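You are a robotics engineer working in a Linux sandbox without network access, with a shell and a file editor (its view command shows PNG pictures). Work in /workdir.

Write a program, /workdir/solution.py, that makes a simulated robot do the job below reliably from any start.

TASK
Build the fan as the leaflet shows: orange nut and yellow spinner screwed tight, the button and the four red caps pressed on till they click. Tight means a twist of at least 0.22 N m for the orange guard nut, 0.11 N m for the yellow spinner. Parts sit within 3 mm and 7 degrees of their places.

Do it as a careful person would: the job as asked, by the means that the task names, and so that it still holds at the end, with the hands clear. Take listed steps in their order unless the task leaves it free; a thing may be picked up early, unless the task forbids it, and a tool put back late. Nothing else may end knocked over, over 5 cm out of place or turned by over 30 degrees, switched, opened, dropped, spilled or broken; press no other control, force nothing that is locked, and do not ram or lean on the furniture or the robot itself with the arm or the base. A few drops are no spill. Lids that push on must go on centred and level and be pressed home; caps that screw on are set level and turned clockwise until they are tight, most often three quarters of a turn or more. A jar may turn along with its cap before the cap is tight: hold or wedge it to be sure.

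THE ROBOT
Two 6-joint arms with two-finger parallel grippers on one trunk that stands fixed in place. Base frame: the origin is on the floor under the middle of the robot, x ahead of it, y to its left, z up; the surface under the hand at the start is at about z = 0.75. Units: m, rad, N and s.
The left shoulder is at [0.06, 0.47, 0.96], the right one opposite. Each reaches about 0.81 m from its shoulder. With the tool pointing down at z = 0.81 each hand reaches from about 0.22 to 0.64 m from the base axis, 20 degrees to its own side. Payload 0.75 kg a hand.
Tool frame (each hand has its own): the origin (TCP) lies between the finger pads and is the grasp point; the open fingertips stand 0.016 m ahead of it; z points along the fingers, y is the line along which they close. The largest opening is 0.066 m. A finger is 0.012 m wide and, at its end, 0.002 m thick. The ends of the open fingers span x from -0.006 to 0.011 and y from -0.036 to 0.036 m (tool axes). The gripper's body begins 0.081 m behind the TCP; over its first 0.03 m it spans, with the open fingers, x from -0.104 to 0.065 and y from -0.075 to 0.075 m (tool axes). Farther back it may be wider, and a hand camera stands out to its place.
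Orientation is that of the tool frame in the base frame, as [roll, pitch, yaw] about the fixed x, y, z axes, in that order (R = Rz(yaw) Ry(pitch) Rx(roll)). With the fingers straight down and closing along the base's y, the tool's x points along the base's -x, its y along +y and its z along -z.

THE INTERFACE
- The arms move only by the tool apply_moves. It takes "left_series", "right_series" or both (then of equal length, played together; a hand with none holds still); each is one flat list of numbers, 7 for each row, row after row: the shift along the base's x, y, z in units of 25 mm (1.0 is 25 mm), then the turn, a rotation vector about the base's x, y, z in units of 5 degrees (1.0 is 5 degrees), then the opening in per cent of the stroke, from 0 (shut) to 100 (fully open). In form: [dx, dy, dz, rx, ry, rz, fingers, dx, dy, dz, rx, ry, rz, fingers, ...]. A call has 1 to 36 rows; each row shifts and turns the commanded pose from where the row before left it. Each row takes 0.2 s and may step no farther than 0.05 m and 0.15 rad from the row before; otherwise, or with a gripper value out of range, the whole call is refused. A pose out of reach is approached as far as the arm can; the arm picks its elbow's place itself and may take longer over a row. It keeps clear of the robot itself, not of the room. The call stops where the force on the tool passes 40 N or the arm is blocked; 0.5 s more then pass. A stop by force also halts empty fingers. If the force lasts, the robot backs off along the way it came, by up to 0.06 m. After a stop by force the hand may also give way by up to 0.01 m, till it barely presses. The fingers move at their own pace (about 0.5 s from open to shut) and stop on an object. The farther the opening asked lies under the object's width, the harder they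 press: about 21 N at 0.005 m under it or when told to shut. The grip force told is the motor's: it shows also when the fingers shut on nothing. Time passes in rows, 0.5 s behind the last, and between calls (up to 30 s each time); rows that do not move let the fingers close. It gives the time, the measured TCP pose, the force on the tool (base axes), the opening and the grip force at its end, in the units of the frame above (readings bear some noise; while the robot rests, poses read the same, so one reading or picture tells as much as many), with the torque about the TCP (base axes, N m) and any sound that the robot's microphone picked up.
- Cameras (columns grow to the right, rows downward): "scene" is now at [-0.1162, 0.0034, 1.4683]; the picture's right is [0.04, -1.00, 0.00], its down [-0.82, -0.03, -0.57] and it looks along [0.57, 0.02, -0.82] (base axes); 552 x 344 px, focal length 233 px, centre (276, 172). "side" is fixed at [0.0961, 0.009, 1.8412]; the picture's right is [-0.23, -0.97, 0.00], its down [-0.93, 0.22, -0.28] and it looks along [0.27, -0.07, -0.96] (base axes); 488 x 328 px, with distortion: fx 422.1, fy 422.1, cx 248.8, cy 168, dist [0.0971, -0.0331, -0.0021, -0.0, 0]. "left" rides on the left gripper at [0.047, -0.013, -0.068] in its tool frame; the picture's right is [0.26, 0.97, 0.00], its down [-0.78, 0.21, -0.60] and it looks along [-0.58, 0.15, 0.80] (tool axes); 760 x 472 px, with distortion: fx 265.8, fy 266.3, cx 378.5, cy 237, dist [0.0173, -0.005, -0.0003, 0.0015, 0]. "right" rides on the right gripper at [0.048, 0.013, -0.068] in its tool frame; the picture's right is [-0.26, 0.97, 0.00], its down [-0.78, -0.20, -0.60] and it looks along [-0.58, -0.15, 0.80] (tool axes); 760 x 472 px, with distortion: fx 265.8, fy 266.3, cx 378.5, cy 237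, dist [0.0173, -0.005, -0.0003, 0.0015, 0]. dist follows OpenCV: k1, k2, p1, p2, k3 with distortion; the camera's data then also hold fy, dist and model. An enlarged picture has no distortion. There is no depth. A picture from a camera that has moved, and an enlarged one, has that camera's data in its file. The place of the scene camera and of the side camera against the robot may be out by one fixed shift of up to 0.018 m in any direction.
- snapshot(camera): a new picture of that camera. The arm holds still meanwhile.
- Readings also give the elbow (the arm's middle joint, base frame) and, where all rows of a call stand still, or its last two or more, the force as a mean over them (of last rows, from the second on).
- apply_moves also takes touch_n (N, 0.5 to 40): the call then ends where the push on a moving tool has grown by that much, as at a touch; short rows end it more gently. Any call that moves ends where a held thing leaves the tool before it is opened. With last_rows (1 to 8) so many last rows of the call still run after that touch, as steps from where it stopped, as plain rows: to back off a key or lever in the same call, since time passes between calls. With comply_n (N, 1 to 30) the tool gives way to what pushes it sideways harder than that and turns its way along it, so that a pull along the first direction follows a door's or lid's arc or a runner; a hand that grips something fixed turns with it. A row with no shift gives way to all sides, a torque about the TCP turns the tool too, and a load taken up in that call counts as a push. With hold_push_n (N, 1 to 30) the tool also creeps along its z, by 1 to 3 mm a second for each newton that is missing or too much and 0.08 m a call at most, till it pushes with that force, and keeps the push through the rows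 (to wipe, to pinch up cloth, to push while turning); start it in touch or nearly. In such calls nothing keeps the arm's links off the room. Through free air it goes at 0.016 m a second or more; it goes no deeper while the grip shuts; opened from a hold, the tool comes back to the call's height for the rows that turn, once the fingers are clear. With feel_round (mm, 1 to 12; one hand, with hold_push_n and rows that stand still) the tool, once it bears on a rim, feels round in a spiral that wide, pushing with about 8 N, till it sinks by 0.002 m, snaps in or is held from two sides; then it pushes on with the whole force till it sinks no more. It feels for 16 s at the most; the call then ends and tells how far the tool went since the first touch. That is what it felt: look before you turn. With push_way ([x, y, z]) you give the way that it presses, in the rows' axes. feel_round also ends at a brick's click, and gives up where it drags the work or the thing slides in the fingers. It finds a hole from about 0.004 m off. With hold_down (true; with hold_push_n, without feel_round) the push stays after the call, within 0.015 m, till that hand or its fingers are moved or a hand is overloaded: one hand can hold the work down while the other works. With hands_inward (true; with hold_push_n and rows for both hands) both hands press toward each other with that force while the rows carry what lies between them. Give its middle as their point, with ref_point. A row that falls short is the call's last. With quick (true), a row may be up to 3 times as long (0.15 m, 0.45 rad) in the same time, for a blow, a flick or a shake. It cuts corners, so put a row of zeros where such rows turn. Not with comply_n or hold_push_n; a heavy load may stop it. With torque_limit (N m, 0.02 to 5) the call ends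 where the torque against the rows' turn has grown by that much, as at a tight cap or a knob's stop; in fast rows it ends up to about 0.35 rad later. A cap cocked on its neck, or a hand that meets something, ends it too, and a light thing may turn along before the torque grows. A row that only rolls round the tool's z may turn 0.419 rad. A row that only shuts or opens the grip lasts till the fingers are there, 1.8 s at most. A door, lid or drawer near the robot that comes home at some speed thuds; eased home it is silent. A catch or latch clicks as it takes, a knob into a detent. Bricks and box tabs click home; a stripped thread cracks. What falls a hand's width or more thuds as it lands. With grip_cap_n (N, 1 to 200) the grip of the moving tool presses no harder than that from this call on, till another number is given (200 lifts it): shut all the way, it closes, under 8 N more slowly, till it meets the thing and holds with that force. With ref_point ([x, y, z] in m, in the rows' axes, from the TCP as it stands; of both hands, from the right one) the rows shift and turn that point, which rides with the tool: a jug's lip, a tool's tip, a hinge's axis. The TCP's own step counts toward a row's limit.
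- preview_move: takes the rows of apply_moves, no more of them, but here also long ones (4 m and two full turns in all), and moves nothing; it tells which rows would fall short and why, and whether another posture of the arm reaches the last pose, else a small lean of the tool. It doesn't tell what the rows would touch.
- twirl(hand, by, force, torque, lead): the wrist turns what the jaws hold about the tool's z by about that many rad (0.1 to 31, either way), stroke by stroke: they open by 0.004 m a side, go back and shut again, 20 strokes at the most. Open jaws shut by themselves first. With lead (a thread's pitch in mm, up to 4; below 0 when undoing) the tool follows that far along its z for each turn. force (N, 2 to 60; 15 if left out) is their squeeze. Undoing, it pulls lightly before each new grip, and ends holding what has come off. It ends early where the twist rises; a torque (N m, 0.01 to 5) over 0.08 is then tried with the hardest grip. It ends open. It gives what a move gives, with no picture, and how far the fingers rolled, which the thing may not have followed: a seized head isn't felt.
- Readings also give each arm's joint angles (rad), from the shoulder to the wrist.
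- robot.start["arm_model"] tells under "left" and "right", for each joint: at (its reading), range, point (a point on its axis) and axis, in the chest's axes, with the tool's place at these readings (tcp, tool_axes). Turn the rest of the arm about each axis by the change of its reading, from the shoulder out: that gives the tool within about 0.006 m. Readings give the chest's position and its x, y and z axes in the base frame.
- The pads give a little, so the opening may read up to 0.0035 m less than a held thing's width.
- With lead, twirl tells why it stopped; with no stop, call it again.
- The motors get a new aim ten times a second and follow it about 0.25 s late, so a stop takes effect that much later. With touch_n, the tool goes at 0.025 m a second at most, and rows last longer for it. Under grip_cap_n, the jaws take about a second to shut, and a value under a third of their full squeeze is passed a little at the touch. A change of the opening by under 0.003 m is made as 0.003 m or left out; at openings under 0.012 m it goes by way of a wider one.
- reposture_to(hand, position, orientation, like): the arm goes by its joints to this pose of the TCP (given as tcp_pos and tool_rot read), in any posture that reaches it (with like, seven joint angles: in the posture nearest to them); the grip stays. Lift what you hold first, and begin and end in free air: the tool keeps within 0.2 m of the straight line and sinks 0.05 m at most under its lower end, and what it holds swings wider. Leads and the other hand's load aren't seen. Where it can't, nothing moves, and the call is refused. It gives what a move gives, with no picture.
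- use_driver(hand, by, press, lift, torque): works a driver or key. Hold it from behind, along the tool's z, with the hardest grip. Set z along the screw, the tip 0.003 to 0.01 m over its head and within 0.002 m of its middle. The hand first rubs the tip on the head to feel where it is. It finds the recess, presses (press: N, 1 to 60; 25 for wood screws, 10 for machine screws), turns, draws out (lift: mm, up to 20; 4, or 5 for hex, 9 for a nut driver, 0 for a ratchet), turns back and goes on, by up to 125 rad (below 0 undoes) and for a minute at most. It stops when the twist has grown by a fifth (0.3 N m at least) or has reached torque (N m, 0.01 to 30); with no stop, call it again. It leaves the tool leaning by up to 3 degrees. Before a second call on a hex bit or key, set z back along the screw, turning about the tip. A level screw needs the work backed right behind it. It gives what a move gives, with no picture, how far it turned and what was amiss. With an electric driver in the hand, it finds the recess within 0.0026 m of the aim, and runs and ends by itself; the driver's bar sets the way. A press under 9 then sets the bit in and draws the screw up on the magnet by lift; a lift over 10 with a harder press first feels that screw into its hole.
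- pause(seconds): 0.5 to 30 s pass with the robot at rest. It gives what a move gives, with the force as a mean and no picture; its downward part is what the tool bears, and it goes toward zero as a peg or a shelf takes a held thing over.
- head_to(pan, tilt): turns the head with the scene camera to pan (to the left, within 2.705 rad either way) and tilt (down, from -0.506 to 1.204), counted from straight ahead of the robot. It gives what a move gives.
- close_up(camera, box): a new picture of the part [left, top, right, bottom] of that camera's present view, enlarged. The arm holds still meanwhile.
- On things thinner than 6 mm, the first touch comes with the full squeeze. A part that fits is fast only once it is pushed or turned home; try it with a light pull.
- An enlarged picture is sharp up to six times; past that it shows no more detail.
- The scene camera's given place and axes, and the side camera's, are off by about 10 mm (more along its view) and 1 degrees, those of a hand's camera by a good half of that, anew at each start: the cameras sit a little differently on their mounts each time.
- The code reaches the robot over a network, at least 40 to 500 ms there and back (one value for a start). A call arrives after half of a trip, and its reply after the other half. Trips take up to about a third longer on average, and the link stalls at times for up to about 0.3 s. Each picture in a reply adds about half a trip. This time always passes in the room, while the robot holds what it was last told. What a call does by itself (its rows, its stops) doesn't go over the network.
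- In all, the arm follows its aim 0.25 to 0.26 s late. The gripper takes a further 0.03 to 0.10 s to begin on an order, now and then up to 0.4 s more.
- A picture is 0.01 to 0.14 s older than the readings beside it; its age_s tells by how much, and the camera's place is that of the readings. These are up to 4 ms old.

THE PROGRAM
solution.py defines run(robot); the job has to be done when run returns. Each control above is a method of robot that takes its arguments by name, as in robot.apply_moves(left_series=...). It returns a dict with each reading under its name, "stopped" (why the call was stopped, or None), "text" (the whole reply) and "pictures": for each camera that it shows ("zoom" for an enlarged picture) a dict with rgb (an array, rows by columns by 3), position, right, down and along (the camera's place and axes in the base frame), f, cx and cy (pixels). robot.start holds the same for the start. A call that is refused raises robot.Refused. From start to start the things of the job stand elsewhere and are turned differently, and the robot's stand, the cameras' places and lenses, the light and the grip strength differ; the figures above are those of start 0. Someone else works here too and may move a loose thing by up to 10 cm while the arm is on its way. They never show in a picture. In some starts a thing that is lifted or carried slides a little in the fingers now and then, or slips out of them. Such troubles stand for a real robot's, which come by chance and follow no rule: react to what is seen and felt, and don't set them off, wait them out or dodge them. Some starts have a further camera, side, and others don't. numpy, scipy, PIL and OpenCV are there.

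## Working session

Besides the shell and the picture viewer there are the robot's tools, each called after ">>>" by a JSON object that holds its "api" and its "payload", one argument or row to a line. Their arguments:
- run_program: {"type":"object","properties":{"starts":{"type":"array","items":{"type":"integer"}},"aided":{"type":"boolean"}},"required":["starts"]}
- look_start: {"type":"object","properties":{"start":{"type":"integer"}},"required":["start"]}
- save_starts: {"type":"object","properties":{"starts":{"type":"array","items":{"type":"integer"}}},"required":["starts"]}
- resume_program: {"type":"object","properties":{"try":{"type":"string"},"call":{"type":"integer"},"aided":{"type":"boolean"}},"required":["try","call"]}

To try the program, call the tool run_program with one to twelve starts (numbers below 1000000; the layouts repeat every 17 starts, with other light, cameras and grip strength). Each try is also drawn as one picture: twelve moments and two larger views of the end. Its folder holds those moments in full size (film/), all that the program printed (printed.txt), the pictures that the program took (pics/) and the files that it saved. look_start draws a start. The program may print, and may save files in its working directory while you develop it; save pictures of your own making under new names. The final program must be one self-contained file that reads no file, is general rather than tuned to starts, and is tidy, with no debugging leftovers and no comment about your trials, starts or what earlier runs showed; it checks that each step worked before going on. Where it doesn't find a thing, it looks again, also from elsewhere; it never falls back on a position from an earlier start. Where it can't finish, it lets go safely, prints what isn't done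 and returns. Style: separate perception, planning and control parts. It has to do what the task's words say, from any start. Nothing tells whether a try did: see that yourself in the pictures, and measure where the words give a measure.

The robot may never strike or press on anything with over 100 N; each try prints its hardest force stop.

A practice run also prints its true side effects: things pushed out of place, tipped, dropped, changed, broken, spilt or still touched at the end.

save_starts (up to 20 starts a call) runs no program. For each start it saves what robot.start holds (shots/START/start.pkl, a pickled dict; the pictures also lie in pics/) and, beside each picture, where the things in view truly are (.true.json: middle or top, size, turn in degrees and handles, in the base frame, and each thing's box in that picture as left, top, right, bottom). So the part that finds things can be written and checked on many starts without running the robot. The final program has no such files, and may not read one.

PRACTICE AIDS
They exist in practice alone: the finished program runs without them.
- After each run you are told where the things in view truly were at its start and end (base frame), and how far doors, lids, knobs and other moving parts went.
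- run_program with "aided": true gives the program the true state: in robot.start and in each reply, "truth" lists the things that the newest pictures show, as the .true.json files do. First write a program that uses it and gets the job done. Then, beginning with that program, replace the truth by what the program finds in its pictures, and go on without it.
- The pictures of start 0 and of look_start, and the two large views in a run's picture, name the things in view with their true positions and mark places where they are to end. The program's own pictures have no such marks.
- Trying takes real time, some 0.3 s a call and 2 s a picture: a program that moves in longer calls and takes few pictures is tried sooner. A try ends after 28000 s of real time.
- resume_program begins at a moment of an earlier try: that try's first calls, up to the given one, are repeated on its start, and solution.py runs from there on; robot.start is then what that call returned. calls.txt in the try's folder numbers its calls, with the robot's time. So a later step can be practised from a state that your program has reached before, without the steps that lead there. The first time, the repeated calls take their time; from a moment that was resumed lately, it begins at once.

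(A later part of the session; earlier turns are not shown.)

```bash
cd /workdir; cat src/k_arm.py
```

```text
# ======================================================================================
# Control: the arms
# ======================================================================================

READING_NOISE = np.repeat([0.07 * MM, 1.2e-3], 3)
JOINT_NOISE = 0.5e-3
ROW_UNITS = np.repeat([25 * MM, 5 * DEG], 3)
ROW_TIME, MOST_ROWS = 0.2, 36
FULL_GRIP, SOFT_GRIP = 200, 5.5


class Setback(Exception):
    """Something did not go as planned; the caller may look again and retry."""


class Link:
    """Passes calls to the robot, keeps its newest readings and counts the clicks that it hears."""

    def __init__(self, robot):
        self.robot, self.readings, self.clicks = robot, robot.start, 0

    def call(self, name, **arguments):
        try:
            reply = getattr(self.robot, name)(**arguments)
        except self.robot.Refused as refusal:
            raise Setback(f"{name} was refused: {refusal}") from None
        if "left_tcp_pos" in reply:
            self.readings = reply
        self.clicks += any(sound in str(reply.get("heard")) for sound in ("snap", "click"))
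        return reply


class Arm:
    """Moves one hand. Poses given to it and by it are true ones: the readings with their errors taken out."""

    def __init__(self, link, side):
        self.link, self.side = link, side
        self.chain = Chain(link.readings, side)
        self.lens = Lens(inverse(self.read_tool()) @ View(link.readings["pictures"][side]).told, self.chain)
        self.fingers = self.opening
        self.lose_aim()

    def reading(self, name):
        return self.link.readings[f"{self.side}_{name}"]

    def read_tool(self):
        return pose(self.reading("tcp_pos"), Rotation.from_euler("xyz", self.reading("tool_rot")).as_matrix())

    def read_angles(self):
        """The joint readings, made finer by the tool's readings."""
        coarse = self.chain.signs * np.array(self.reading("joint angles"))[Chain.MOVING]
        slope = self.chain.jacobian(coarse) / READING_NOISE[:, None]
        miss = difference(self.read_tool(), self.chain.forward(coarse)) / READING_NOISE
        return coarse + np.linalg.solve(slope.T @ slope + np.eye(6) / JOINT_NOISE ** 2, slope.T @ miss)

    @property
    def angles(self):
        return self.read_angles() + self.chain.errors

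    @property
    def tool(self):
        return self.chain.forward(self.angles)

    @property
    def opening(self):
        return self.reading("opening")

    @property
    def twist(self):
        """The torque against a clockwise turn of the hand, with the wrist's friction in it."""
        return -float(self.read_tool()[:3, 2] @ self.reading("torque"))

    def lose_aim(self):
        """Falls back on an estimate of the aimed pose, which the robot has set by itself."""
        self.lead = np.zeros(6)         # how far each joint's aim is ahead to overcome friction
        self.sag = self.chain.sag(self.angles)
        self.aim, self.aim_known = self.chain.forward(self.read_angles() + self.sag), False

    def learn_aim(self):
        """Sets the aimed pose outright, so that it is known exactly. The hand has to be in free air."""
        if not self.aim_known:
            self.link.call("reposture_to", hand=self.side, position=self.aim[:3, 3].tolist(),
                           orientation=Rotation.from_matrix(self.aim[:3, :3]).as_euler("xyz").tolist(),
                           like=list(self.reading("joint angles")))
            self.aim_known = True

    def play(self, steps, **options):
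        percent = float(np.clip(100 * self.fingers / FULL_OPENING, 0, 100))
        series = [float(x) for step in steps for x in (*(step / ROW_UNITS), percent)]
        return self.link.call("apply_moves", **{self.side + "_series": series}, **options)

    def send(self, steps, **options):
        """Plays steps of the aimed pose, one to a row."""
        reply = self.play(steps, **options)
        for step in steps:
            self.aim = nudged(self.aim, step)
        stopped = reply["stopped"] or ("out of reach" if "out of reach" in reply["text"] else None)
        if stopped:
            self.chain.failed.append(self.chain.forward(self.chain.solve(self.aim) + self.chain.errors - self.sag))
            self.lose_aim()
            raise Setback(f"the {self.side} arm stopped: {stopped}")

    def push(self, force, seconds=1.6, **options):
        """Goes straight down until the hand bears on something with a force."""
        self.play([np.zeros(6)] * round(seconds / ROW_TIME), hold_push_n=force, push_way=(-UP).tolist(), **options)
        self.lose_aim()

    def feel_in(self, force, radius=4 * MM):
        """Goes down onto a rim, feels round for the way in and then pushes on with a force."""
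        self.push(force, 2 * ROW_TIME, feel_round=radius / MM)

    def shift_aim(self, step):
        count = int(np.ceil(max(length(step[:3]) / 0.01, length(step[3:]) / 0.05, 1e-3)))
        self.send([step / count] * count)

    def take_up(self, change, angles):
        slack = self.chain.slack(angles)
        self.lead = np.clip(self.lead + change, -slack, slack)

    def follow(self, path):
        """Runs through joint angles, one set to a row, leading each joint by its friction."""
        for first in range(0, len(path), MOST_ROWS):
            previous, aims = self.angles, [self.chain.solve(self.aim)]
            self.sag = aims[0] - self.read_angles() - self.lead
            for angles in path[first:first + MOST_ROWS]:
                self.take_up(4 * (angles - previous), angles)
                self.sag = self.sag + self.chain.sag(angles) - self.chain.sag(previous)
                aims.append(angles - self.chain.errors + self.sag + self.lead)
                previous = angles
            poses = [self.chain.forward(aim) for aim in aims]
            self.send([difference(b, a) for a, b in zip(poses, poses[1:])])

    def move(self, target, speed=0.5):
        self.follow(line(self.chain, self.angles, target, speed))

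    def roll(self, angle):
        """Turns the last joint alone."""
        count = int(np.ceil(abs(angle) / 0.4))
        self.send([np.r_[0, 0, 0, self.aim[:3, 2] * angle / count]] * count)

    def nudge(self, step):
        """Shifts the aimed pose by a small step, whatever the hand has reached."""
        before = self.angles
        asked = self.chain.solve(nudged(self.tool, step)) - before
        self.shift_aim(step)
        self.take_up(asked - (self.angles - before), before)

    def miss(self, target, point=np.zeros(3)):
        """How far a point that rides with the tool is from where a target pose would have it."""
        return apply(target, point) - apply(self.tool, point)

    def creep(self, target, point=np.zeros(3), way=-UP, press=10 * MM):
        """Steps along a way to a pose, keeping a point that rides with the tool on its line.

        It ends early where the hand has fallen behind its aim by press. Gives the distance that is left.
        """
        behind = 0.0
        while True:
            tool, miss = self.tool, self.miss(target, point)
            here, left = apply(tool, point), miss @ way
            if left < 0.8 * MM or behind > press:
                return left
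            forward = np.clip(0.6 * left, 1.2 * MM, 4 * MM)
            turn = difference(target, tool)[3:]
            turn = 0.5 * turn * (np.abs(turn) > np.array([0.5, 0.5, 0.15]) * DEG)
            self.nudge(np.r_[forward * way + 0.6 * (miss - left * way) - np.cross(turn, here - tool[:3, 3]), turn])
            behind = max(0.0, behind + forward - (apply(self.tool, point) - here) @ way)

    def approach(self, target, point=np.zeros(3), way=-UP):
        """Comes to a pose along a way, the last part of it in small steps. Gives the distance that is left."""
        for distance in (36 * MM, 12 * MM):
            if self.miss(target, point) @ way > distance + 6 * MM:
                self.move(shifted(target, -distance * way))
        return self.creep(target, point, way)

    def shuffle(self, axes, reach=6 * MM):
        """Works the aim to and fro along two level axes, so that a part that rests on an edge drops into place."""
        beats = [1, 1, -1, -1, -1, -1, 1, 1]
        self.send([np.r_[axes[:3, k] * beat * reach / 2, 0, 0, 0] for k in (0, 1, 0) for beat in beats])

    def ease(self):
        """Takes the push and the lead off the joints, so that the hand rests where it is."""
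        self.lead = np.zeros(6)
        self.shift_aim(difference(self.chain.forward(self.read_angles() + self.sag), self.aim))

    def open_to(self, opening):
        self.fingers = opening
        self.send([np.zeros(6)] * 2)

    def shut(self, force=FULL_GRIP):
        self.fingers = 0.0
        self.send([np.zeros(6)] * 2, grip_cap_n=force)

    def holds(self, kind):
        return -5 * MM < self.opening - GRIPS[kind].width < 3 * MM and self.opening > 1 * MM
```

```bash
cd /workdir; cat src/m_skills.py
```

```text
# ======================================================================================
# Control: handling the parts
# ======================================================================================

SEATING_TURNS = np.array([0, 1, -1, 0, 2, -2]) * DEG     # how the front guard is turned from try to try
WOUND_BACK, STROKE = -2.75, 5.2     # the wrist's angle before a stroke of screwing, and the stroke
SOFT_STROKES, MOST_STROKES = 7, 12


@dataclass
class Load:
    """A part in a hand."""
    arm: Arm
    part: Part
    held: np.ndarray        # its pose in the tool frame
    plan: Transfer

    @property
    def kind(self):
        return self.part.kind

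    @property
    def place(self):
        return self.arm.tool @ self.held

    @property
    def cloud(self):
        return apply(self.held, self.kind.cloud[::3])


class Hands(Crew):
    """The single actions of the job. Each one checks its result and raises a Setback if that is amiss."""
    load = None
    pending = None      # the step whose part is on its seat but has not yet been seen to be home
    fastened = 0        # 1 once that part has been pressed or screwed on, more if it needs nothing else for sure

    def find_fan(self, shot, load=(), world=None):
        if not locate_fan(shot, world or self.world, load):
            raise Setback("the fan is not where it was")

    def find_again(self, arm, part):
        """Measures a part from close by. Tells whether it lies as it was thought to."""
        world, before = self.world, part.place
        shot = self.look(arm, around(part.kind, part.place, 20 * MM))
        if part in world.fan:
            self.find_fan(shot)
        else:
            part.place = refind(shot, world, part)
            if part.place is None:
                world.forget(part)
                raise Setback(f"the {part.kind.name} is not where it was")
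        change = difference(part.place, before)
        unchanged = length(change[:3]) < 10 * MM and length(change[3:]) < 8 * DEG
        part.inspected &= unchanged
        return unchanged

    def inspect(self, part):
        """Looks closely at a small part that does not stand upright, to see how it rests and which end is which."""
        for _ in range(2):
            axis = part.place[:3, 2] if abs(part.place[2, 2]) < 0.5 else None
            if self.find_again(self.bring_eye_to(part, axis), part) or tilt_of(part.place) < 1:
                break
        part.inspected = True

    def grasp(self, plan):
        """Shuts a hand on a part. If the part turns out to lie otherwise, it only notes that and gives False."""
        arm, part = self.arms[plan.side], plan.part
        self.travel(arm, backed(part.place @ plan.hold, LOOK_BACK), GRIPS[part.kind].wide)
        if not self.find_again(arm, part):
            return False
        goal = part.place @ plan.hold
        if arm.approach(goal, way=goal[:3, 2]) > 3 * MM:
            raise Setback(f"the fingers did not get round the {part.kind.name}")
        arm.shut()
        if not arm.holds(part.kind):
            raise Setback(f"the fingers shut to {arm.opening / MM:.0f} mm on the {part.kind.name}")
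        return True

    def take(self, plan):
        """Lifts a part and measures how it lies in the hand."""
        if not self.grasp(plan):
            return False
        arm, part = self.arms[plan.side], plan.part
        held = inverse(arm.tool) @ part.place
        held = shifted(held, [0, inverse(plan.hold)[1, 3] - held[1, 3], 0])
        self.world.forget(part)
        self.load = Load(arm, part, held, plan)
        self.lift_clear()
        self.watch_load()
        return True

    def lift_clear(self):
        """Raises the part in the hand straight up, off the board or out of whatever it stands in."""
        load, arm, cloud = self.load, self.load.arm, self.world.cloud()
        around_it = cloud[np.linalg.norm(cloud[:, :2] - load.place[:2, 3], axis=1) < load.kind.radius + 3 * MM]
        height = max(45 * MM, around_it[:, 2].max(initial=0) + 12 * MM - load.place[2, 3])
        top = arm.chain.drawn_in(lifted(arm.tool, min(height, 90 * MM)))
        arm.move(lifted(arm.tool, 15 * MM), 0.3)
        arm.move(top)

    def watch_load(self, *subjects):
        """Checks that the part is still in the hand and measures how it lies there."""
        load = self.load
        if not load.arm.holds(load.kind):
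            raise Setback(f"the {load.kind.name} has slipped out of the fingers")
        shot = self.look(load.arm, np.vstack([around(load.kind, load.place, 8 * MM), *subjects]))
        held = held_pose(shot, load.kind, load.held, self.world.parts)
        if held is None:
            raise Setback(f"the {load.kind.name} does not show in the hand")
        load.held, load.part.place = held, shot.tool @ held
        return shot

    def carry(self, place):
        load = self.load
        self.travel(load.arm, load.arm.chain.drawn_in(place @ inverse(load.held)), load=load.cloud)

    def let_go(self, arm, opening):
        """Opens the fingers and draws them off the part."""
        arm.ease()
        arm.open_to(opening)
        self.load = None
        arm.move(backed(arm.tool, 20 * MM), 0.3)
        arm.move(arm.chain.drawn_in(backed(arm.tool, LOOK_BACK - 20 * MM)))

    def set_down(self, spot, hold):
        """Leaves the part in the hand at a spot on the board."""
        load = self.load
        arm, part = load.arm, load.part
        self.travel(arm, arm.chain.drawn_in(lifted(spot @ hold, 35 * MM)), load=load.cloud)
        self.watch_load()
        goal = plan_lowering(arm.chain, self.world, load.kind, spot, hold, load.held)
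        arm.approach(lifted(goal, 4 * MM), load.held[:3, 3])
        arm.push(2)
        part.place = settled(part.kind, load.place)
        self.let_go(arm, GRIPS[part.kind].wide)
        self.world.loose.append(part)
        self.find_again(arm, part)

    def drag(self, plan):
        """Draws the fan along the board, taking some of its weight so that its feet slide."""
        before = plan.part.place
        if not self.grasp(plan):
            return
        arm = self.arms[plan.side]
        start = arm.tool
        goal = plan.spot @ inverse(before) @ start
        try:
            for _ in range(7):
                if arm.miss(start)[2] > -4 * MM:
                    arm.nudge(np.r_[7 * MM * UP, 0, 0, 0])
            for tool in waypoints(start, goal, int(length(arm.miss(goal)) / (15 * MM)) + 3)[1:] + [goal]:
                step = difference(lifted(tool, 4 * MM), arm.tool)
                arm.nudge(step * min(1, 25 * MM / length(step[:3])))
                if not arm.holds(plan.part.kind):
                    raise Setback("the fan has slipped out of the fingers")
        finally:
            motion = difference(arm.tool, start) * [1, 1, 0, 0, 0, 1]
            self.world.move_fan(nudged(plan.part.place, motion) @ inverse(plan.part.place))
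        arm.ease()
        self.let_go(arm, GRIPS[plan.part.kind].wide)
        self.find_fan(self.look(arm))

    def sight_seat(self, step):
        """Measures the part in the hand, in pictures that also show its seat."""
        return self.watch_load(around(CAP, lifted(self.world.seat(step), max(0.0, step.entry - CAP.height))))

    def choose_turn(self, step):
        turn = plan_seating(self.load.arm.chain, self.world, step, self.load.held)
        if turn is None:
            raise Setback(f"the {step.kind.name} cannot be brought to its seat as it lies in the hand")
        return turn

    def hand_at_seat(self, step, turn):
        return self.world.seat(step) @ turn @ inverse(self.load.held)

    def insert(self, step, turn):
        """Lowers the part in the hand onto its seat. Gives how high over its home it has come to rest."""
        arm, point = self.load.arm, self.load.held[:3, 3]
        arm.approach(lifted(self.hand_at_seat(step, turn), step.entry + HOVER), point)
        shot = self.sight_seat(step)
        if step.kind is not FRONT:      # from here it hides the rear guard
            track_fan(shot, self.world, 4 * MM, [self.load.part])
        goal = self.hand_at_seat(step, turn)
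        arm.creep(lifted(goal, step.entry + 2 * MM), point)
        if step.kind is REAR:
            if arm.creep(lifted(goal, -1.5 * MM), point, press=7 * MM) < 6 * MM:
                arm.shuffle(self.world.foot.place)
        elif step.kind is PROPELLER:
            arm.push(step.push, 3.0)
            if -arm.miss(goal, point)[2] > step.entry / 2:
                arm.feel_in(step.push)
        else:
            arm.feel_in(step.push)
        return -arm.miss(goal, point)[2]

    def press(self, arm, step, clicks):
        """Pushes down ever harder until there are more clicks than this."""
        for extra in (2, 6):
            if self.link.clicks == clicks:
                arm.push(step.push + extra, 2.4)

    def bring_home(self, step):
        """Puts the part in the hand on its seat, clicks it on if it clicks, and lets go."""
        load, world = self.load, self.world
        arm, clicks = load.arm, self.link.clicks
        self.carry(lifted(world.seat(step) @ self.choose_turn(step), step.over + HOVER + 22 * MM))
        if not locate_fan(self.sight_seat(step), world, [load.part]) and step.kind is not FRONT:
            raise Setback("the fan is not where it was")
        turn = self.choose_turn(step)
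        for twist in turns_about_z(SEATING_TURNS * (step.kind is FRONT)):
            self.carry(lifted(world.seat(step) @ turn, step.over + HOVER + 22 * MM))
            if self.insert(step, turn @ twist) < (step.entry + step.rest) / 2 or self.link.clicks > clicks:
                break
            self.lift_clear()
        else:
            raise Setback(f"the {step.kind.name} does not go onto its seat")
        if step.clicks:
            self.press(arm, step, clicks)
        load.part.place = load.place if step.kind is PROPELLER else load.place @ inverse(turn)
        world.fit(load.part, step)
        self.pending, self.fastened = step, 2 * (not step.rest or step.clicks and self.link.clicks > clicks)
        self.let_go(arm, GRIPS[step.kind].loose)

    def error_on_seat(self, arm, step):
        """Measures a fitted part. Gives its pose in the frame of its home, or None if it does not show there."""
        part, below = self.world.fitted[step], self.world.up_to(step)
        shot, before = self.look(arm, around(step.kind, part.place, 15 * MM)), below.foot.place
        if not locate_fan(shot, below, [part]):
            return None
        seat = below.seat(step)
        over = inverse(seat) @ below.foot.place @ inverse(before) @ part.place
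        place = seated_pose(shot, below, step, seat @ pose(over[2, 3] * UP, rot_z(heading(over[:3, 0]))))
        part.place = seat @ over if place is None else place
        return None if place is None else inverse(seat) @ place

    def height_on_seat(self, step):
        """How high over its home a fitted part sits; None if it is off its seat, and then it counts as loose again."""
        part = self.world.fitted[step]
        for eye in (self.eye_on, self.bring_eye_to):
            error = self.error_on_seat(eye(part), step)
            if error is not None and (is_seated(step, error) or self.fastened and step.rest):
                if step.kind is REAR:
                    self.world.centre_under_guard()
                return error[2, 3]
        self.world.loose += [part] * (error is not None)
        del self.world.fitted[step]
        return None

    def centre_over(self, arm, step):
        """Brings the open fingers down around a part on the shaft, with the wrist wound back."""
        goal = screwing_pose(arm.chain, step, self.world.foot.place, WOUND_BACK)
        self.travel(arm, lifted(goal, SCREW_LOOK), GRIPS[step.kind].wide)
        self.find_fan(self.look(arm, around(step.kind, self.world.fitted[step].place, 15 * MM)))
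        goal = screwing_pose(arm.chain, step, self.world.foot.place, WOUND_BACK)
        if arm.approach(goal) > 3 * MM:
            raise Setback(f"the fingers did not get round the {step.kind.name}")
        arm.ease()
        return goal

    def tighten(self, arm, step, idle):
        """One stroke in small steps, given the twist that the wrist shows when idle. Tells whether the part is tight."""
        while arm.angles[5] < WOUND_BACK + STROKE:
            arm.roll(0.03 if arm.twist > idle + 0.08 else 0.15)
            if arm.twist > idle + step.twist:
                return True
        return False

    def screw_on(self, step):
        """Runs a part down its thread with a soft grip, which slips when the part is snug, and then tightens it."""
        arm = min(self.arms.values(), key=lambda arm: screwing_cost(arm.chain, step, self.world.foot.place))
        goal, idles = self.centre_over(arm, step), []
        for stroke in range(MOST_STROKES):
            arm.roll(0.15)
            idles.append(arm.twist)
            arm.shut(SOFT_GRIP if stroke < SOFT_STROKES else FULL_GRIP)
            if not arm.holds(step.kind):
                raise Setback(f"the fingers shut to {arm.opening / MM:.0f} mm on the {step.kind.name}")
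            if stroke < SOFT_STROKES:
                arm.roll(STROKE)
            elif self.tighten(arm, step, np.median(idles)):
                self.fastened += 1
                return self.let_go(arm, GRIPS[step.kind].wide)
            arm.open_to(GRIPS[step.kind].wide)
            arm.roll(WOUND_BACK - arm.angles[5])
            miss = arm.miss(goal)
            if length(miss[:2]) > 2 * MM or abs(miss[2]) > 2.5 * MM:
                goal = self.centre_over(arm, step)
        raise Setback(f"the {step.kind.name} does not come tight")

    def push_on(self, step):
        """Presses a part on with the shut fingertips."""
        part, clicks = self.world.fitted[step], self.link.clicks
        plan = plan_push(self.chains, self.world, step)
        if not plan.part:
            raise Setback(f"the top of the {step.kind.name} cannot be reached")
        arm = self.arms[plan.side]
        self.travel(arm, arm.chain.drawn_in(lifted(self.world.seat(step) @ plan.hold, 30 * MM)), GRIPS[step.kind].wide)
        self.find_fan(self.look(arm, around(step.kind, part.place)))
        goal = self.world.seat(step) @ plan.hold
        arm.shut()
        arm.approach(lifted(goal, step.rest + 2 * MM))
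        self.press(arm, step, clicks)
        self.fastened += 1 + (self.link.clicks > clicks)
        arm.move(arm.chain.drawn_in(lifted(arm.tool, 30 * MM)))
        arm.open_to(GRIPS[step.kind].wide)
```

```bash
cd /workdir; cat src/n_job.py src/l_crew.py
```

```text
# ======================================================================================
# Control: the job
# ======================================================================================

MOST_ACTIONS = 70
MOST_SETBACKS = 16


class Job(Hands):
    """Works through the leaflet, and picks up again after setbacks."""

    def __init__(self, robot):
        super().__init__(robot)
        self.station = None         # where the fan is to be built
        self.surveyed = False

    @property
    def undone(self):
        return [self.pending] * bool(self.pending) + (self.world.steps_left if self.world else STEPS)

    def next_transfer(self):
        world, kind = self.world, self.world.steps_left[0].kind
        if not any(part.kind is kind for part in world.loose):
            raise Setback(f"the {kind.name} is nowhere to be seen")
        if self.station is not None:
            if stands_at(world, self.station):
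                self.station = world.foot.place
            plan = plan_next(self.chains, world, self.station)
            if plan.part:
                return plan
        self.station = plan_station(self.chains, world)
        plan = plan_next(self.chains, world, self.station)
        if not plan.part:
            raise Setback(f"no way is found to fit the {kind.name}")
        return plan

    def secure(self, step):
        """Looks at a part on its seat, and screws or presses it home if it is not there yet."""
        height = self.height_on_seat(step)
        if height is None:
            self.pending = None
            raise Setback(f"the {step.kind.name} is not on its seat")
        if self.fastened > (height > 2.5 * MM):
            self.pending = None
        elif step.twist:
            self.screw_on(step)
        else:
            self.push_on(step)

    def act(self):
        """Does the next thing that is due."""
        if self.load:
            return self.put_back()
        if not self.surveyed:
            self.survey()
            self.surveyed = True
        if self.pending:
            return self.secure(self.pending)
        for part in self.world.loose:
            if part.kind in SMALL and tilt_of(part.place) > 6 * DEG and not part.inspected:
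                return self.inspect(part)
        plan = self.next_transfer()
        if plan.part in self.world.fan:
            self.drag(plan)
        elif self.take(plan):
            if plan.step:
                self.bring_home(plan.step)
            else:
                self.set_down(plan.spot, plan.hold)

    def put_back(self):
        """Leaves the part in the hand on the board, or on whatever is under it if there is no way to the board."""
        load = self.load
        self.surveyed = False
        plan = plan_unloading(load.arm.chain, self.world, load.plan)
        try:
            if plan.part:
                self.set_down(plan.spot, plan.hold)
        finally:
            if self.load:
                load.arm.push(2, MOST_ROWS * ROW_TIME)
                self.let_go(load.arm, FULL_OPENING)

    def recover(self):
        """Frees the hands from whatever they were at."""
        self.surveyed = False
        if self.load and not self.load.arm.holds(self.load.kind):
            self.load = None
        obstacles = Obstacles(self.world)
        for arm in self.arms.values():
            if self.load and arm is self.load.arm:
                arm.ease()
                self.lift_clear()
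            elif obstacles.room(arm.chain, arm.tool, arm.opening) < 10 * MM:
                self.let_go(arm, min(FULL_OPENING, arm.opening + 8 * MM))

    def work(self):
        setbacks, troubled = 0, False
        for _ in range(MOST_ACTIONS):
            if not self.undone or setbacks > MOST_SETBACKS:
                break
            try:
                if troubled:
                    troubled = False
                    self.recover()
                self.act()
            except Setback as setback:
                print(f"Setback: {setback}.")
                setbacks, troubled = setbacks + 1, True

    def finish(self):
        """Leaves nothing in the hands and takes them clear of the work."""
        self.recover()
        if self.load:
            self.put_back()
        for arm in self.arms.values():
            self.park(arm)


def run(robot):
    job = Job(robot)
    try:
        job.begin()
        job.work()
        job.finish()
    except Setback as setback:
        print(f"Stopped: {setback}.")
    if job.undone:
        print("Not done: " + ", ".join(step.kind.name for step in job.undone) + ".")
    else:
        print("The fan is built.")

# ======================================================================================
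# Control: looking about
# ======================================================================================

HEAD_TILT = 0.96
PARKED = {"left": pose([0.28, 0.5, 1.04], facing(0)), "right": pose([0.28, -0.5, 1.04], facing(0))}
# Views of a landmark: the hand's heading against the arm's, its lean, how far short it stops, and its height.
FOOT_VIEWS = [(0, 0, 0.12, 0.99), (1.3, 0, 0.12, 0.99), (-1.3, 0, 0.12, 0.99), (0, 0.5, 0.14, 0.98)]
GUARD_VIEWS = [(0, 0.4, 0.18, 0.92), (1.3, 0, 0.1, 0.92), (2.5, 0, 0.1, 0.92), (-1.3, 0, 0.1, 0.92),
               (-2.5, 0, 0.1, 0.92)]
SWEEP_VIEWS = [(0, 0.25, 0.14, 1.0), (1.2, 0.1, 0.1, 1.0), (-1.2, 0.1, 0.1, 1.0)]


def viewpoint(chain, point, turn, tilt, short, height):
    yaw = heading(point - chain.shoulder) + turn
    return chain.drawn_in(pose(np.r_[(point - short * level(yaw))[:2], height], facing(yaw, tilt)), 15 * MM)


def around(kind, place, margin=12 * MM):
    """Points that frame a part in a picture."""
    outline = circle(kind.radius + margin, 8)
    return apply(place, np.vstack([np.c_[outline, np.full(8, z)] for z in (-margin, kind.height + margin)]))


class Crew:
    """The arms and cameras, and what they have found out about the work place."""

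    def __init__(self, robot):
        self.link = Link(robot)
        self.arms = {side: Arm(self.link, side) for side in PARKED}
        self.chains = {side: arm.chain for side, arm in self.arms.items()}
        self.scene = self.world = None

    def shoot(self, camera, lens, subjects=(), opening=None):
        """A wide view, and an enlarged one of each set of points."""
        shot = lens.shot([View(self.link.call("snapshot", camera=camera)["pictures"][camera], lens.gains)], opening)
        for points in subjects:
            box = shot.views[0].box_around(apply(inverse(shot.camera), points))
            if box[2] - box[0] < 0.8 * shot.views[0].size[0]:
                shot.views.append(View(self.link.call("close_up", camera=camera, box=box)["pictures"]["zoom"], lens.gains))
        return shot

    def look(self, arm, *subjects):
        return self.shoot(arm.side, arm.lens, subjects, arm.opening)

    def overview(self, board):
        """The whole board as the head sees it, enlarged in three tiles."""
        tile = np.array(list(itertools.product((-0.2, 0.25), (-0.19, 0.19), (0, 0.06))))
        return self.shoot("scene", self.scene, [apply(board, tile + [0, y, 0]) for y in (0.33, -0.33, 0)])

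    def travel(self, arm, target, opening=None, load=None):
        """Takes a hand through free air, while the other one keeps out of the way."""
        for other in self.arms.values():
            if other is not arm and target is not PARKED[arm.side]:
                self.park(other)
        path = plan_route(arm.chain, arm.angles, target, Obstacles(self.world), max(arm.opening, opening or 0), load,
                          1.0 if load is None else 0.7)
        if path is None:
            arm.chain.failed.append(target)
            raise Setback(f"the {arm.side} hand finds no free way")
        arm.fingers = arm.fingers if opening is None else opening
        arm.follow(path)
        arm.learn_aim()

    def park(self, arm):
        if length(arm.miss(PARKED[arm.side])) > 50 * MM:
            self.travel(arm, PARKED[arm.side])

    def try_viewpoint(self, arm, target):
        """Takes an open hand to a viewpoint, if that can be reached safely."""
        if not np.isfinite(arm.chain.strain(target)):
            return False
        if Obstacles(self.world).room(arm.chain, target, FULL_OPENING) < 20 * MM:
            return False
        self.travel(arm, target, FULL_OPENING)
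        return True

    def bring_eye_to(self, part, axis=None):
        """Takes a hand to where its camera has a part before it from close by, and gives that arm."""
        side, tool = plan_viewpoint(self.chains, self.world, part, axis)
        if side is None:
            raise Setback(f"no hand can be brought to have a close look at the {part.kind.name}")
        self.travel(self.arms[side], tool, FULL_OPENING)
        return self.arms[side]

    def eye_on(self, part):
        """An arm whose camera has a part before it from close by; one is taken there if need be."""
        for arm in self.arms.values():
            ahead = apply(inverse(arm.tool @ arm.lens.mount), middle_of(part.kind, part.place))
            if length(ahead) < 0.24 and angle_between(ahead, UP) < 50 * DEG:
                return arm
        return self.bring_eye_to(part)

    def begin(self):
        """Clears the head's view, finds the board and the large parts and learns the errors of cameras and joints."""
        for arm in self.arms.values():
            arm.learn_aim()
            arm.fingers = FULL_OPENING
            arm.follow(arc(arm.chain, arm.angles, PARKED[arm.side], 1.0))
        for tilt in (HEAD_TILT, HEAD_TILT - 0.1, HEAD_TILT + 0.1):
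            shot = self.first_look(tilt)
            if self.world:
                break
        else:
            raise Setback("the board or the fan's foot is nowhere to be seen")
        landmarks = self.world.parts
        sightings = [sight_landmark(self.scene, shot, part, self.world.without(part).loose, 6 * MM) for part in landmarks]
        for arm in self.arms.values():
            self.calibrate_arm(arm, sightings)
        self.world.loose = [part for part in self.world.loose if not self.world.is_astray(part)]

    def first_look(self, tilt):
        self.link.call("head_to", pan=0.0, tilt=tilt)
        wide = View(self.link.call("snapshot", camera="scene")["pictures"]["scene"])
        self.scene = Lens(wide.told)
        self.scene.gains = white_balance(self.scene.shot([wide]), WORK_PLACE, (0.08, 0.25))
        shot = self.shoot("scene", self.scene)
        board = find_board(shot)
        if board is not None:
            shot = self.overview(board)
            feet = search(shot, FOOT, board[:3, 3], BOARD_HALF)
            if feet and feet[0][0] > LEAST_SCORE[FOOT]:
                self.world = World(board, Part(FOOT, feet[0][1]), [])
                find_missing(shot, self.world, (REAR, PROPELLER, FRONT), 0.3)
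        return shot

    def calibrate_arm(self, arm, sightings):
        """Looks at the large parts from several postures, and at the fingers."""
        world, lens = self.world, arm.lens
        lenses = [self.scene] + [other.lens for other in self.arms.values()]
        guard = min(world.loose or [world.foot],
                    key=lambda part: length(part.place[:3, 3] - arm.chain.shoulder) + (part.kind is PROPELLER))
        views = [(world.foot, view) for view in FOOT_VIEWS] + [(guard, view) for view in GUARD_VIEWS]
        fingers = marks = 0
        for landmark, view in views:
            if not self.try_viewpoint(arm, viewpoint(arm.chain, landmark.place[:3, 3], *view)):
                continue
            if not marks:
                lens.gains = lens.gains * white_balance(self.look(arm), world.board[:3, 3], BOARD_HALF - 0.04, world.parts)
            shot = self.look(arm)
            found = [sight_fingers(lens, shot.views[0], arm.opening, fingers < 2)]
            found += [sight_landmark(lens, shot, part, [other for other in world.parts if other is not part],
                                     80 * MM if marks < 2 else 10 * MM if marks < 4 else 5 * MM) for part in world.parts]
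            fingers, marks = fingers + bool(found[0]), marks + any(found[1:])
            sightings += found
            calibrate(lenses, [sighting for sighting in sightings if sighting])
        arm.open_to(30 * MM)
        tips = self.look(arm, apply(arm.tool, level_grid(np.zeros(3), (0.03, 0.03), 0.03).reshape(-1, 3)))
        sightings.append(sight_fingers(lens, tips.views[-1], arm.opening, False))
        calibrate(lenses, [sighting for sighting in sightings if sighting])
        if marks < 3 or not fingers:
            raise Setback(f"the {arm.side} hand's camera does not show the parts and the fingers well enough")

    def survey(self):
        """Finds the board, the fan and the loose parts afresh, from the head and then from the hands."""
        world = self.world
        for arm in self.arms.values():
            self.park(arm)
        shot = self.overview(world.board)
        board = find_board(shot)
        world.board = world.board if board is None else board
        world.loose = [part for part in world.loose if still_there(shot, world, part)]
        fan_found = track_fan(shot, world, 4 * MM) or track_fan(shot, world, 130 * MM)
        find_missing(shot, world, dict.fromkeys(missing_kinds(world)))
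        for view, y in itertools.product(SWEEP_VIEWS, (-0.3, -0.1, 0.1, 0.3)):
            if fan_found and not missing_kinds(world):
                return
            arm = self.arms["left" if y > 0 else "right"]
            if self.try_viewpoint(arm, viewpoint(arm.chain, apply(world.board, [0, y, 0]), *view)):
                shot = self.look(arm)
                fan_found = fan_found or track_fan(shot, world, 130 * MM)
                find_missing(shot, world, dict.fromkeys(missing_kinds(world)))
        if not fan_found:
            raise Setback("the fan is nowhere to be seen")
```

```bash
cd /workdir; cat src/d_world.py src/d_kin.py src/c_shapes.py
```

```text
# ======================================================================================
# The leaflet's steps, and what is known of the work place
# ======================================================================================


@dataclass(eq=False)
class Step:
    """One part to be fitted. The heights are those of its underside above its home."""
    kind: Kind
    home: np.ndarray        # its pose in the foot's frame
    over: float             # where it is clear of everything below it
    entry: float            # where it meets what it goes on
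    rest: float = 0.0       # where it comes to rest unless it is pressed or screwed on
    push: float = 4.0       # the force to set it on with
    twist: float = 0.0      # the torque to tighten it with, with a margin over what the task asks
    clicks: bool = False


STEPS = [Step(BUTTON, pose(PEG + 2 * MM * UP), 8 * MM, 8 * MM, 3 * MM, 14, clicks=True),
         Step(REAR, pose(95 * MM * UP), 61 * MM, 17.5 * MM),
         Step(NUT, pose(98.1 * MM * UP), 57.9 * MM, 14.4 * MM, 5.4 * MM, twist=0.38),
         Step(PROPELLER, pose(117 * MM * UP), 39 * MM, 39 * MM),
         Step(SPINNER, pose(145 * MM * UP), 11 * MM, 11 * MM, 5.5 * MM, twist=0.24),
         Step(FRONT, pose(137.1 * MM * UP), 30 * MM, 12.7 * MM),
         *(Step(CAP, lifted(on_pin_circle(angle), 141 * MM), 8.8 * MM, 8.8 * MM, 3 * MM, 10, clicks=True)
           for angle in PIN_ANGLES)]


@dataclass(eq=False)
class Part:
    kind: Kind
    place: np.ndarray
    inspected: bool = False     # whether a hand's camera has seen how it rests


@dataclass
class World:
    board: np.ndarray
    foot: Part
    loose: list                                     # the parts that lie about; one in a hand is not among them
    fitted: dict = field(default_factory=dict)      # the part on the fan for each step, in the order of fitting

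    @property
    def fan(self):
        return [self.foot, *self.fitted.values()]

    @property
    def parts(self):
        return self.fan + self.loose

    @property
    def steps_left(self):
        return [step for step in STEPS if step not in self.fitted]

    def on_fan(self, kind):
        return next((part for part in self.fan if part.kind is kind), None)

    def steps_for(self, kind):
        """The steps that a part may be used for: the one whose turn it is, else all that are left of its kind."""
        left = self.steps_left
        return left[:1] if left[0].kind is kind else [step for step in left if step.kind is kind]

    def seat(self, step):
        """A step's home in the base frame. The rear guard has play, so what goes on its pins is reckoned from it."""
        if step.kind in (FRONT, CAP):
            return self.on_fan(REAR).place @ inverse(STEPS[1].home) @ step.home
        return self.foot.place @ step.home

    def cloud(self):
        return np.vstack([apply(part.place, part.kind.cloud) for part in self.parts])

    def forget(self, part):
        self.loose = [other for other in self.loose if other is not part]

    def fit(self, part, step):
        self.forget(part)
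        self.fitted[step] = part

    def centre_under_guard(self):
        """Reckons the foot from the rear guard on it, which shows far better."""
        guard = self.on_fan(REAR)
        place = guard.place
        self.move_fan(place @ inverse(self.seat(STEPS[1])))
        guard.place = place

    def move_fan(self, motion):
        for part in self.fan:
            part.place = squared(motion @ part.place)

    def beyond_board(self, points):
        """How far points lie outside the board's edge; negative on the board."""
        return (np.abs(apply(inverse(self.board), points)[..., :2]) - BOARD_HALF).max(-1)

    def floor(self, points):
        return np.where(self.beyond_board(points) < 0, BOARD_TOP, TABLE_TOP)

    def is_astray(self, part):
        """Whether a loose part rests on another one."""
        leans = part.kind not in SMALL and tilt_of(part.place) > 8 * DEG
        return leans or apply(part.place, part.kind.mesh.points)[:, 2].min() > BOARD_TOP + 5 * MM

    def copy(self):
        return World(self.board, replace(self.foot), [replace(part) for part in self.loose],
                     {step: replace(part) for step, part in self.fitted.items()})

    def without(self, *parts):
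        return World(self.board, self.foot, [part for part in self.loose if part not in parts], self.fitted)

    def up_to(self, step):
        """The world without a fitted step's part."""
        return World(self.board, self.foot, self.loose, {s: part for s, part in self.fitted.items() if s is not step})

    def before(self, step, foot_place):
        """The world as it will be when a step's turn has come, with the foot at a given place."""
        earlier = STEPS[:STEPS.index(step)]
        loose = [part for part in self.loose if part.kind is step.kind or all(part.kind is not s.kind for s in earlier)]
        return World(self.board, Part(FOOT, foot_place), loose, {s: Part(s.kind, foot_place @ s.home) for s in earlier})
# ======================================================================================
# Kinematics
# ======================================================================================

DOWN = np.diag([-1.0, 1.0, -1.0])
DECK_EDGE = np.array([0.151, 0.813])        # x and z of the front edge of the deck on which the arms stand
# Balls around the hand that the robot keeps off its deck: x, y and z in the tool frame, and the radius.
HAND_BALLS = np.array([(0, 35, 16, 40), (0, -35, 16, 40), (0, 70, -70, 38), (0, -70, -70, 38), (60, 0, -70, 36),
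                       (-80, 0, -100, 57), (0, 0, -170, 66)]) * MM


def facing(yaw, tilt=0.0):
    """A tool rotation: fingers down and leaning by tilt towards the heading yaw, closing across it."""
    return rot_z(yaw) @ rot_y(-tilt) @ DOWN


def deck_room(tools):
    """How far the hand keeps from the deck at a tool pose, or at each of an array of them."""
    centres = tools[..., ::2, :3] @ HAND_BALLS[:, :3].T + tools[..., ::2, 3:]
    return (np.linalg.norm(np.maximum(centres - DECK_EDGE[:, None], 0), axis=-2) - HAND_BALLS[:, 3]).min(-1)


class Chain:
    """One arm: waist, shoulder, elbow and a three-axis wrist. With all joints at zero it points up."""
    MOVING = [0, 1, 3, 4, 5, 6]

    def __init__(self, start, side):
        model = start["arm_model"][side]
        chest = pose(start["chest position"], np.array(start["chest axes"]).T)
        _, self.shoulder, elbow, _, wrist, _ = apply(chest, np.array(model["point"])[self.MOVING])
        self.errors = np.zeros(6)       # true less read joint angles
        self.failed = []                # tool poses that the arm has failed to get to
        self.limits = np.array(model["range"])[self.MOVING]
        self.upper, self.fore = length(elbow - self.shoulder), length(wrist - elbow)
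        self.hand = length(apply(chest, model["tcp"]) - wrist)
        out = level(heading(wrist - self.shoulder))
        self.crank = np.arctan2((elbow - self.shoulder) @ out, elbow[2] - self.shoulder[2]) - model["at"][1]
        self.first_tool = chest @ pose(model["tcp"], Rotation.from_matrix(np.array(model["tool_axes"]).T).as_matrix())
        axes = np.array(model["axis"])[self.MOVING] @ chest[:3, :3].T
        self.signs = np.sign(np.sum(axes * self.jacobian(self.solve(self.first_tool))[3:].T, 1))

    def joints(self, q):
        """The places of the elbow and the wrist, for joint angles or for an array of sets of them."""
        waist = rot_z(q[..., 0])
        elbow = self.shoulder + self.upper * (waist @ rot_y(q[..., 1] + self.crank))[..., 2]
        return elbow, elbow + self.fore * (waist @ rot_y(q[..., 1] + q[..., 2]))[..., 2]

    def forward(self, q):
        rotation = rot_z(q[..., 0]) @ rot_y(q[..., 1] + q[..., 2]) @ rot_z(q[..., 3]) @ rot_y(q[..., 4]) @ rot_z(q[..., 5])
        return pose(self.joints(q)[1] + self.hand * rotation[..., 2], rotation)

    def jacobian(self, q, point=np.zeros(3)):
        """How each joint shifts a point that rides with the tool, and turns the tool."""
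        elbow, wrist = self.joints(q)
        tool, forearm = self.forward(q), rot_z(q[0]) @ rot_y(q[1] + q[2]) @ rot_z(q[3])
        across = level(q[0] + np.pi / 2)
        axes = np.array([UP, across, across, forearm[:, 2], forearm[:, 1], tool[:3, 2]])
        levers = apply(tool, point) - np.array([self.shoulder, self.shoulder, elbow, wrist, wrist, wrist])
        return np.vstack([np.cross(axes, levers).T, axes.T])

    def lever(self, q):
        """How far out from the shoulder the arm's weight hangs."""
        return (np.mean(self.joints(q), 0) - self.shoulder) @ level(q[0])

    def sag(self, q):
        """How far each joint's aim lies from it under the arm's weight."""
        return np.array([0, -58 * self.lever(q), -11, 0, 0, 0]) * 1e-3

    def slack(self, q):
        """How far friction lets each joint trail its aim."""
        return np.array([4.5, 3 + 30 * abs(self.lever(q)), 6, 3.5, 3, 5]) * 1e-3

    def to_wrist(self, tools):
        return tools[..., :3, 3] - self.hand * tools[..., :3, 2] - self.shoulder

    def spare(self, tools):
        """How much farther the arm could stretch than a tool pose, or each of an array of them, asks."""
        return self.upper + self.fore - np.linalg.norm(self.to_wrist(tools), axis=-1)

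    def solve(self, tools):
        """The joint angles for tool poses, elbow up; a pose out of reach gives the stretched arm."""
        x, y, z = np.moveaxis(self.to_wrist(tools), -1, 0)
        waist = np.arctan2(y, x)
        bend = np.arccos(np.clip((x * x + y * y + z * z - self.upper ** 2 - self.fore ** 2)
                                 / (2 * self.upper * self.fore), -1, 1))
        lean = (np.arctan2(np.hypot(x, y), z)
                - np.arctan2(self.fore * np.sin(bend), self.upper + self.fore * np.cos(bend)))
        cw, sw, cp, sp = np.cos(waist), np.sin(waist), np.cos(lean + bend), np.sin(lean + bend)
        forearm = np.stack([cw * cp, sw * cp, -sp, -sw, cw, 0 * cw, cw * sp, sw * sp, cp], -1)
        w = forearm.reshape(*waist.shape, 3, 3) @ tools[..., :3, :3]
        return np.stack([waist, lean - self.crank, bend + self.crank, np.arctan2(w[..., 1, 2], w[..., 0, 2]),
                         np.arccos(np.clip(w[..., 2, 2], -1, 1)), np.arctan2(w[..., 2, 1], -w[..., 2, 0])], -1)

    def strain(self, tools):
        """A cost for tool poses that grows towards the arm's limits and is infinite beyond them."""
        q, spare, room = self.solve(tools) - self.errors, self.spare(tools), np.array(deck_room(tools))
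        near = (room > 0) & (room < 60 * MM) & (spare > 0)
        room[near] = deck_room(self.forward(q[near]))       # the robot goes by its readings
        play = np.minimum(q - self.limits[:, 0], self.limits[:, 1] - q).min(-1)
        within = (play > 0.05) & (spare > 8 * MM) & (room > 12 * MM) & (q[..., 4] > 0.3) & (np.abs(q[..., 3]) < 2.4)
        cost = (1.5 * shortfall(spare, 40 * MM) ** 2 + 2 * shortfall(play, 0.25) ** 2 + shortfall(room, 30 * MM)
                + 4 * shortfall(q[..., 4], 0.8) ** 2 + 0.35 * q[..., 3] ** 2 + 0.03 * q[..., 5] ** 2)
        for failed in self.failed:
            cost = cost + 10 * shortfall(np.linalg.norm((tools - failed) * [0.1, 0.1, 0.1, 1], axis=(-2, -1)), 70 * MM)
        return np.where(within, cost, np.inf)

    def drawn_in(self, tool, spare=12 * MM):
        """A tool pose, brought towards the shoulder as far as the reach asks."""
        while self.spare(tool) < spare and length(self.to_wrist(tool)[:2]) > 0.1:
            tool = shifted(tool, -3 * MM * level(heading(self.to_wrist(tool))))
        return tool
# Every part's own frame has its origin in the middle of its underside and z up its axis.
# The foot's origin lies under the shaft, with x towards the toe.
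PIN_ANGLES = np.pi / 4 + np.arange(4) * np.pi / 2
PIN_CIRCLE = 99 * MM
PEG = np.array([100, 0, 20]) * MM
TABLE_TOP, BOARD_TOP = 0.750, 0.757
BOARD_HALF = np.array([0.155, 0.4])
WORK_PLACE = np.array([0.5, 0.0, BOARD_TOP])        # the middle of the space ahead that both arms reach


def on_pin_circle(angle):
    return pose(level(angle) * PIN_CIRCLE, rot_z(angle))


def shaft_mesh():
    """The threaded boss and the shaft on top of the motor."""
    return Mesh(lathe([(13.5, 97.3), (13.5, 112.5), (5.9, 112.5), (5.9, 117), (2.95, 117), (2.95, 155), (2, 156),
                       (0, 156)], [CREAM] * 2 + [STEEL] * 5, 24))


def foot_mesh():
    plate = np.array([(125.1, 0), (124.7, 17.9), (119.5, 31.4), (109.3, 41.4), (96.1, 46.4), (40.1, 55.3), (-8, 62.6),
                      (-21.6, 61.2), (-37.2, 55.8), (-51.7, 44.3), (-61.7, 28.2), (-65.2, 12.8), (-65.7, 0),
                      (-65.6, -29.8), (-57.6, -49.5), (-40.5, -62.2), (-22.1, -64.4), (-8.1, -62.2), (40, -54.4),
                      (96, -45.8), (109.2, -41.2), (119.5, -31.3), (124.6, -17.9)])
    inset = plate + 1.5 * unit(np.roll(plate, -1, 0) - np.roll(plate, 1, 0))[:, ::-1] * [-1, 1]
    key = square(14.8, 8)[1::2]
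    lofts = [prism([(inset, 2.2), (plate, 5.2), (plate, 18.2), (inset, 20.7)], CREAM),
             lathe([(0, 30), (28, 30), (36.1, 42), (36.1, 93), (34.1, 95), (0, 95)], CREAM),
             prism([(key, 95), (key, 97.3)], DARK),
             *shaft_mesh().lofts,
             lathe([(2.9, 20), (2.9, 29.3), (2.3, 29.9), (0, 29.9)], DARK, 16, pose(PEG * [1, 1, 0]))]
    bracket = np.vstack([circle(15.7, 16)[:9], [(-19, -43), (19, -43)]])
    for angle in (0, np.pi):
        place = pose(63 * MM * UP, rot_z(angle) @ rot([np.pi / 2, 0, 0]))
        lofts.append(prism([(bracket, 37.5), (bracket, 43.6)], CREAM, place))
        lofts.append(lathe([(8.75, 43.6), (8.75, 49.4), (7.2, 50.9), (0, 50.9)], GREEN, 24, place))
    return Mesh(*lofts)


def rear_guard_mesh():
    hole, hub = square(15.55, 48), circle(37.05, 48)
    lug = np.vstack([np.roll(circle(8.9, 24), 6, 0)[:13], [(-13, 8.9), (-13, -8.9)]])
    lofts = [lathe(ring(82.95, 88, 33.8, 42.1), GREEN, 96),
             loft([(hole, 0), (hub, 0), (hub, 3.1), (hole, 3.1), (hole, 0)], GREEN)]
    for angle in PIN_ANGLES:
        lofts.append(prism([(lug, 37.4), (lug, 42)], GREEN, on_pin_circle(angle)))
        lofts.append(lathe([(2.95, 42), (2.95, 54.2), (2.35, 54.8), (0, 54.8)], GREEN, 16, on_pin_circle(angle)))
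    return Mesh(*lofts)


def front_guard_mesh():
    bridge = np.array([(-14, -6.1), (-6, -6.1), (-6, 6.1), (-14, 6.1)])
    lofts = [lathe(ring(83.05, 88, 0, 6), GREEN, 96),
             lathe([(0, 41), (20, 41), (20, 53.5), (18, 55.8), (13.1, 55.8), (0, 56)], [GREEN] * 4 + [CREAM])]
    for angle in PIN_ANGLES:
        lofts.append(lathe(ring(3.65, 9, 0, 3.9), GREEN, 24, on_pin_circle(angle)))
        lofts.append(prism([(bridge, 0), (bridge, 3.9)], GREEN, on_pin_circle(angle)))
    return Mesh(*lofts)


def propeller_mesh():
    blade = np.array([(13.4, -5.3, 5.7), (39.9, -17.9, 4.1), (47.5, -20.6, 3.9), (55, -20.7, 4), (62.3, -16.9, 4.7),
                      (68.2, -8.3, 6), (71.3, 4.5, 7.8), (70.4, 18.4, 9.8), (63.9, 32.9, 12.1), (54.4, 42.1, 14.2),
                      (46.4, 44.8, 15.4), (39, 42, 16.6), (27.5, 21.3, 15.7), (21.1, 13.4, 15), (11.3, 4.8, 14.4)])
    sections = [(blade[:, :2], blade[:, 2] - 0.6), (blade[:, :2], blade[:, 2])]
    return Mesh(lathe(ring(3.35, 16.1, 0, 28), BLUE),
                *(prism(sections, BLUE, pose(rotation=rot_z(k * np.pi / 2))) for k in range(4)))


def knob_mesh(radius, shoulder, crown, height, paint):
    """A round cap with a bevelled top and a blind hole underneath; the crown is (radius, height)."""
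    return Mesh(lathe([(0, 1), (3.3, 1), (3.3, 0), (radius, 0), (radius, shoulder), crown, (0, height)],
                      [HIDDEN] * 2 + [paint] * 4))


def finger_mesh(opening):
    """Both fingers in the tool frame. Only their slim ends are modelled closely enough to be fitted."""
    sections = [(-70, -24, 26, 9, 52), (-38, -21, 24, 5, 46), (-24, -16, 16.4, 3.9, 19.7), (16, -1.4, 8.6, -0.1, 1.6)]
    lofts = []
    for side in (1, -1):
        outlines = [((np.array([(x1, y0), (x1, y1), (x0, y1), (x0, y0)]) + [0, opening / MM / 2]) * [1, side], z)
                    for z, x0, x1, y0, y1 in sections]
        lofts.append(prism([(outline[::side], z) for outline, z in outlines], [HIDDEN] * 3 + [FINGER] * 2))
    return Mesh(*lofts)


def cloud_of(*meshes, spacing=4 * MM):
    """Points spread over the surfaces of meshes."""
    points = []
    for quad in (mesh.points[face] for mesh in meshes for face in mesh.faces):
        sides = np.linalg.norm(quad - np.roll(quad, 1, 0), axis=1)
        u, v = (np.linspace(0, 1, int(span / spacing) + 2)[:, None] for span in (sides[1::2].max(), sides[::2].max()))
        near, far = quad[0] + u * (quad[1] - quad[0]), quad[3] + u * (quad[2] - quad[3])
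        points.append((near + v[:, None] * (far - near)).reshape(-1, 3))
    points = np.vstack(points)
    return points[np.unique(np.floor(points / spacing), axis=0, return_index=True)[1]]


class Kind:
    """One kind of part. The cage is the profile of a guard's wires, which are too thin to be fitted."""

    def __init__(self, name, mesh, paint, period=0.0, cage=None):
        self.name, self.mesh, self.paint, self.cage = name, mesh, paint, cage
        self.period = period        # the turn about its axis after which it looks the same; 0 for round parts
        self.radius = np.linalg.norm(mesh.points[:, :2], axis=1).max()
        self.height = mesh.points[:, 2].max()

    def cloud(self):
        return cloud_of(self.mesh, *([Mesh(lathe(self.cage, HIDDEN))] if self.cage else []))


FOOT = Kind("foot", foot_mesh(), CREAM, 2 * np.pi)
REAR = Kind("rear guard", rear_guard_mesh(), GREEN, np.pi / 2, [(37, 2), (62, 4), (76, 11), (84, 22), (86, 34)])
FRONT = Kind("front guard", front_guard_mesh(), GREEN, np.pi / 2, [(86, 6), (84, 18), (76, 30), (60, 39), (20, 43)])
PROPELLER = Kind("propeller", propeller_mesh(), BLUE, np.pi / 2)
NUT = Kind("nut", Mesh(lathe([(14, 0), (23.85, 0), (23.85, 13.2), (22.5, 14.1), (14, 14.1), (14, 0)], ORANGE, 48)),
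           ORANGE)
SPINNER = Kind("spinner", knob_mesh(13.47, 16.2, (10.75, 19.7), 21, YELLOW), YELLOW)
BUTTON = Kind("button", knob_mesh(10.95, 14.7, (10.2, 16.5), 17, DARK), DARK)
CAP = Kind("cap", knob_mesh(7.98, 15.85, (7.25, 17.45), 18, RED), RED)

GUARDS = Kind("guards", joined((REAR.mesh, pose()), (FRONT.mesh, pose(42.1 * MM * UP))), GREEN, np.pi / 2)
SMALL = (NUT, SPINNER, BUTTON, CAP)
```

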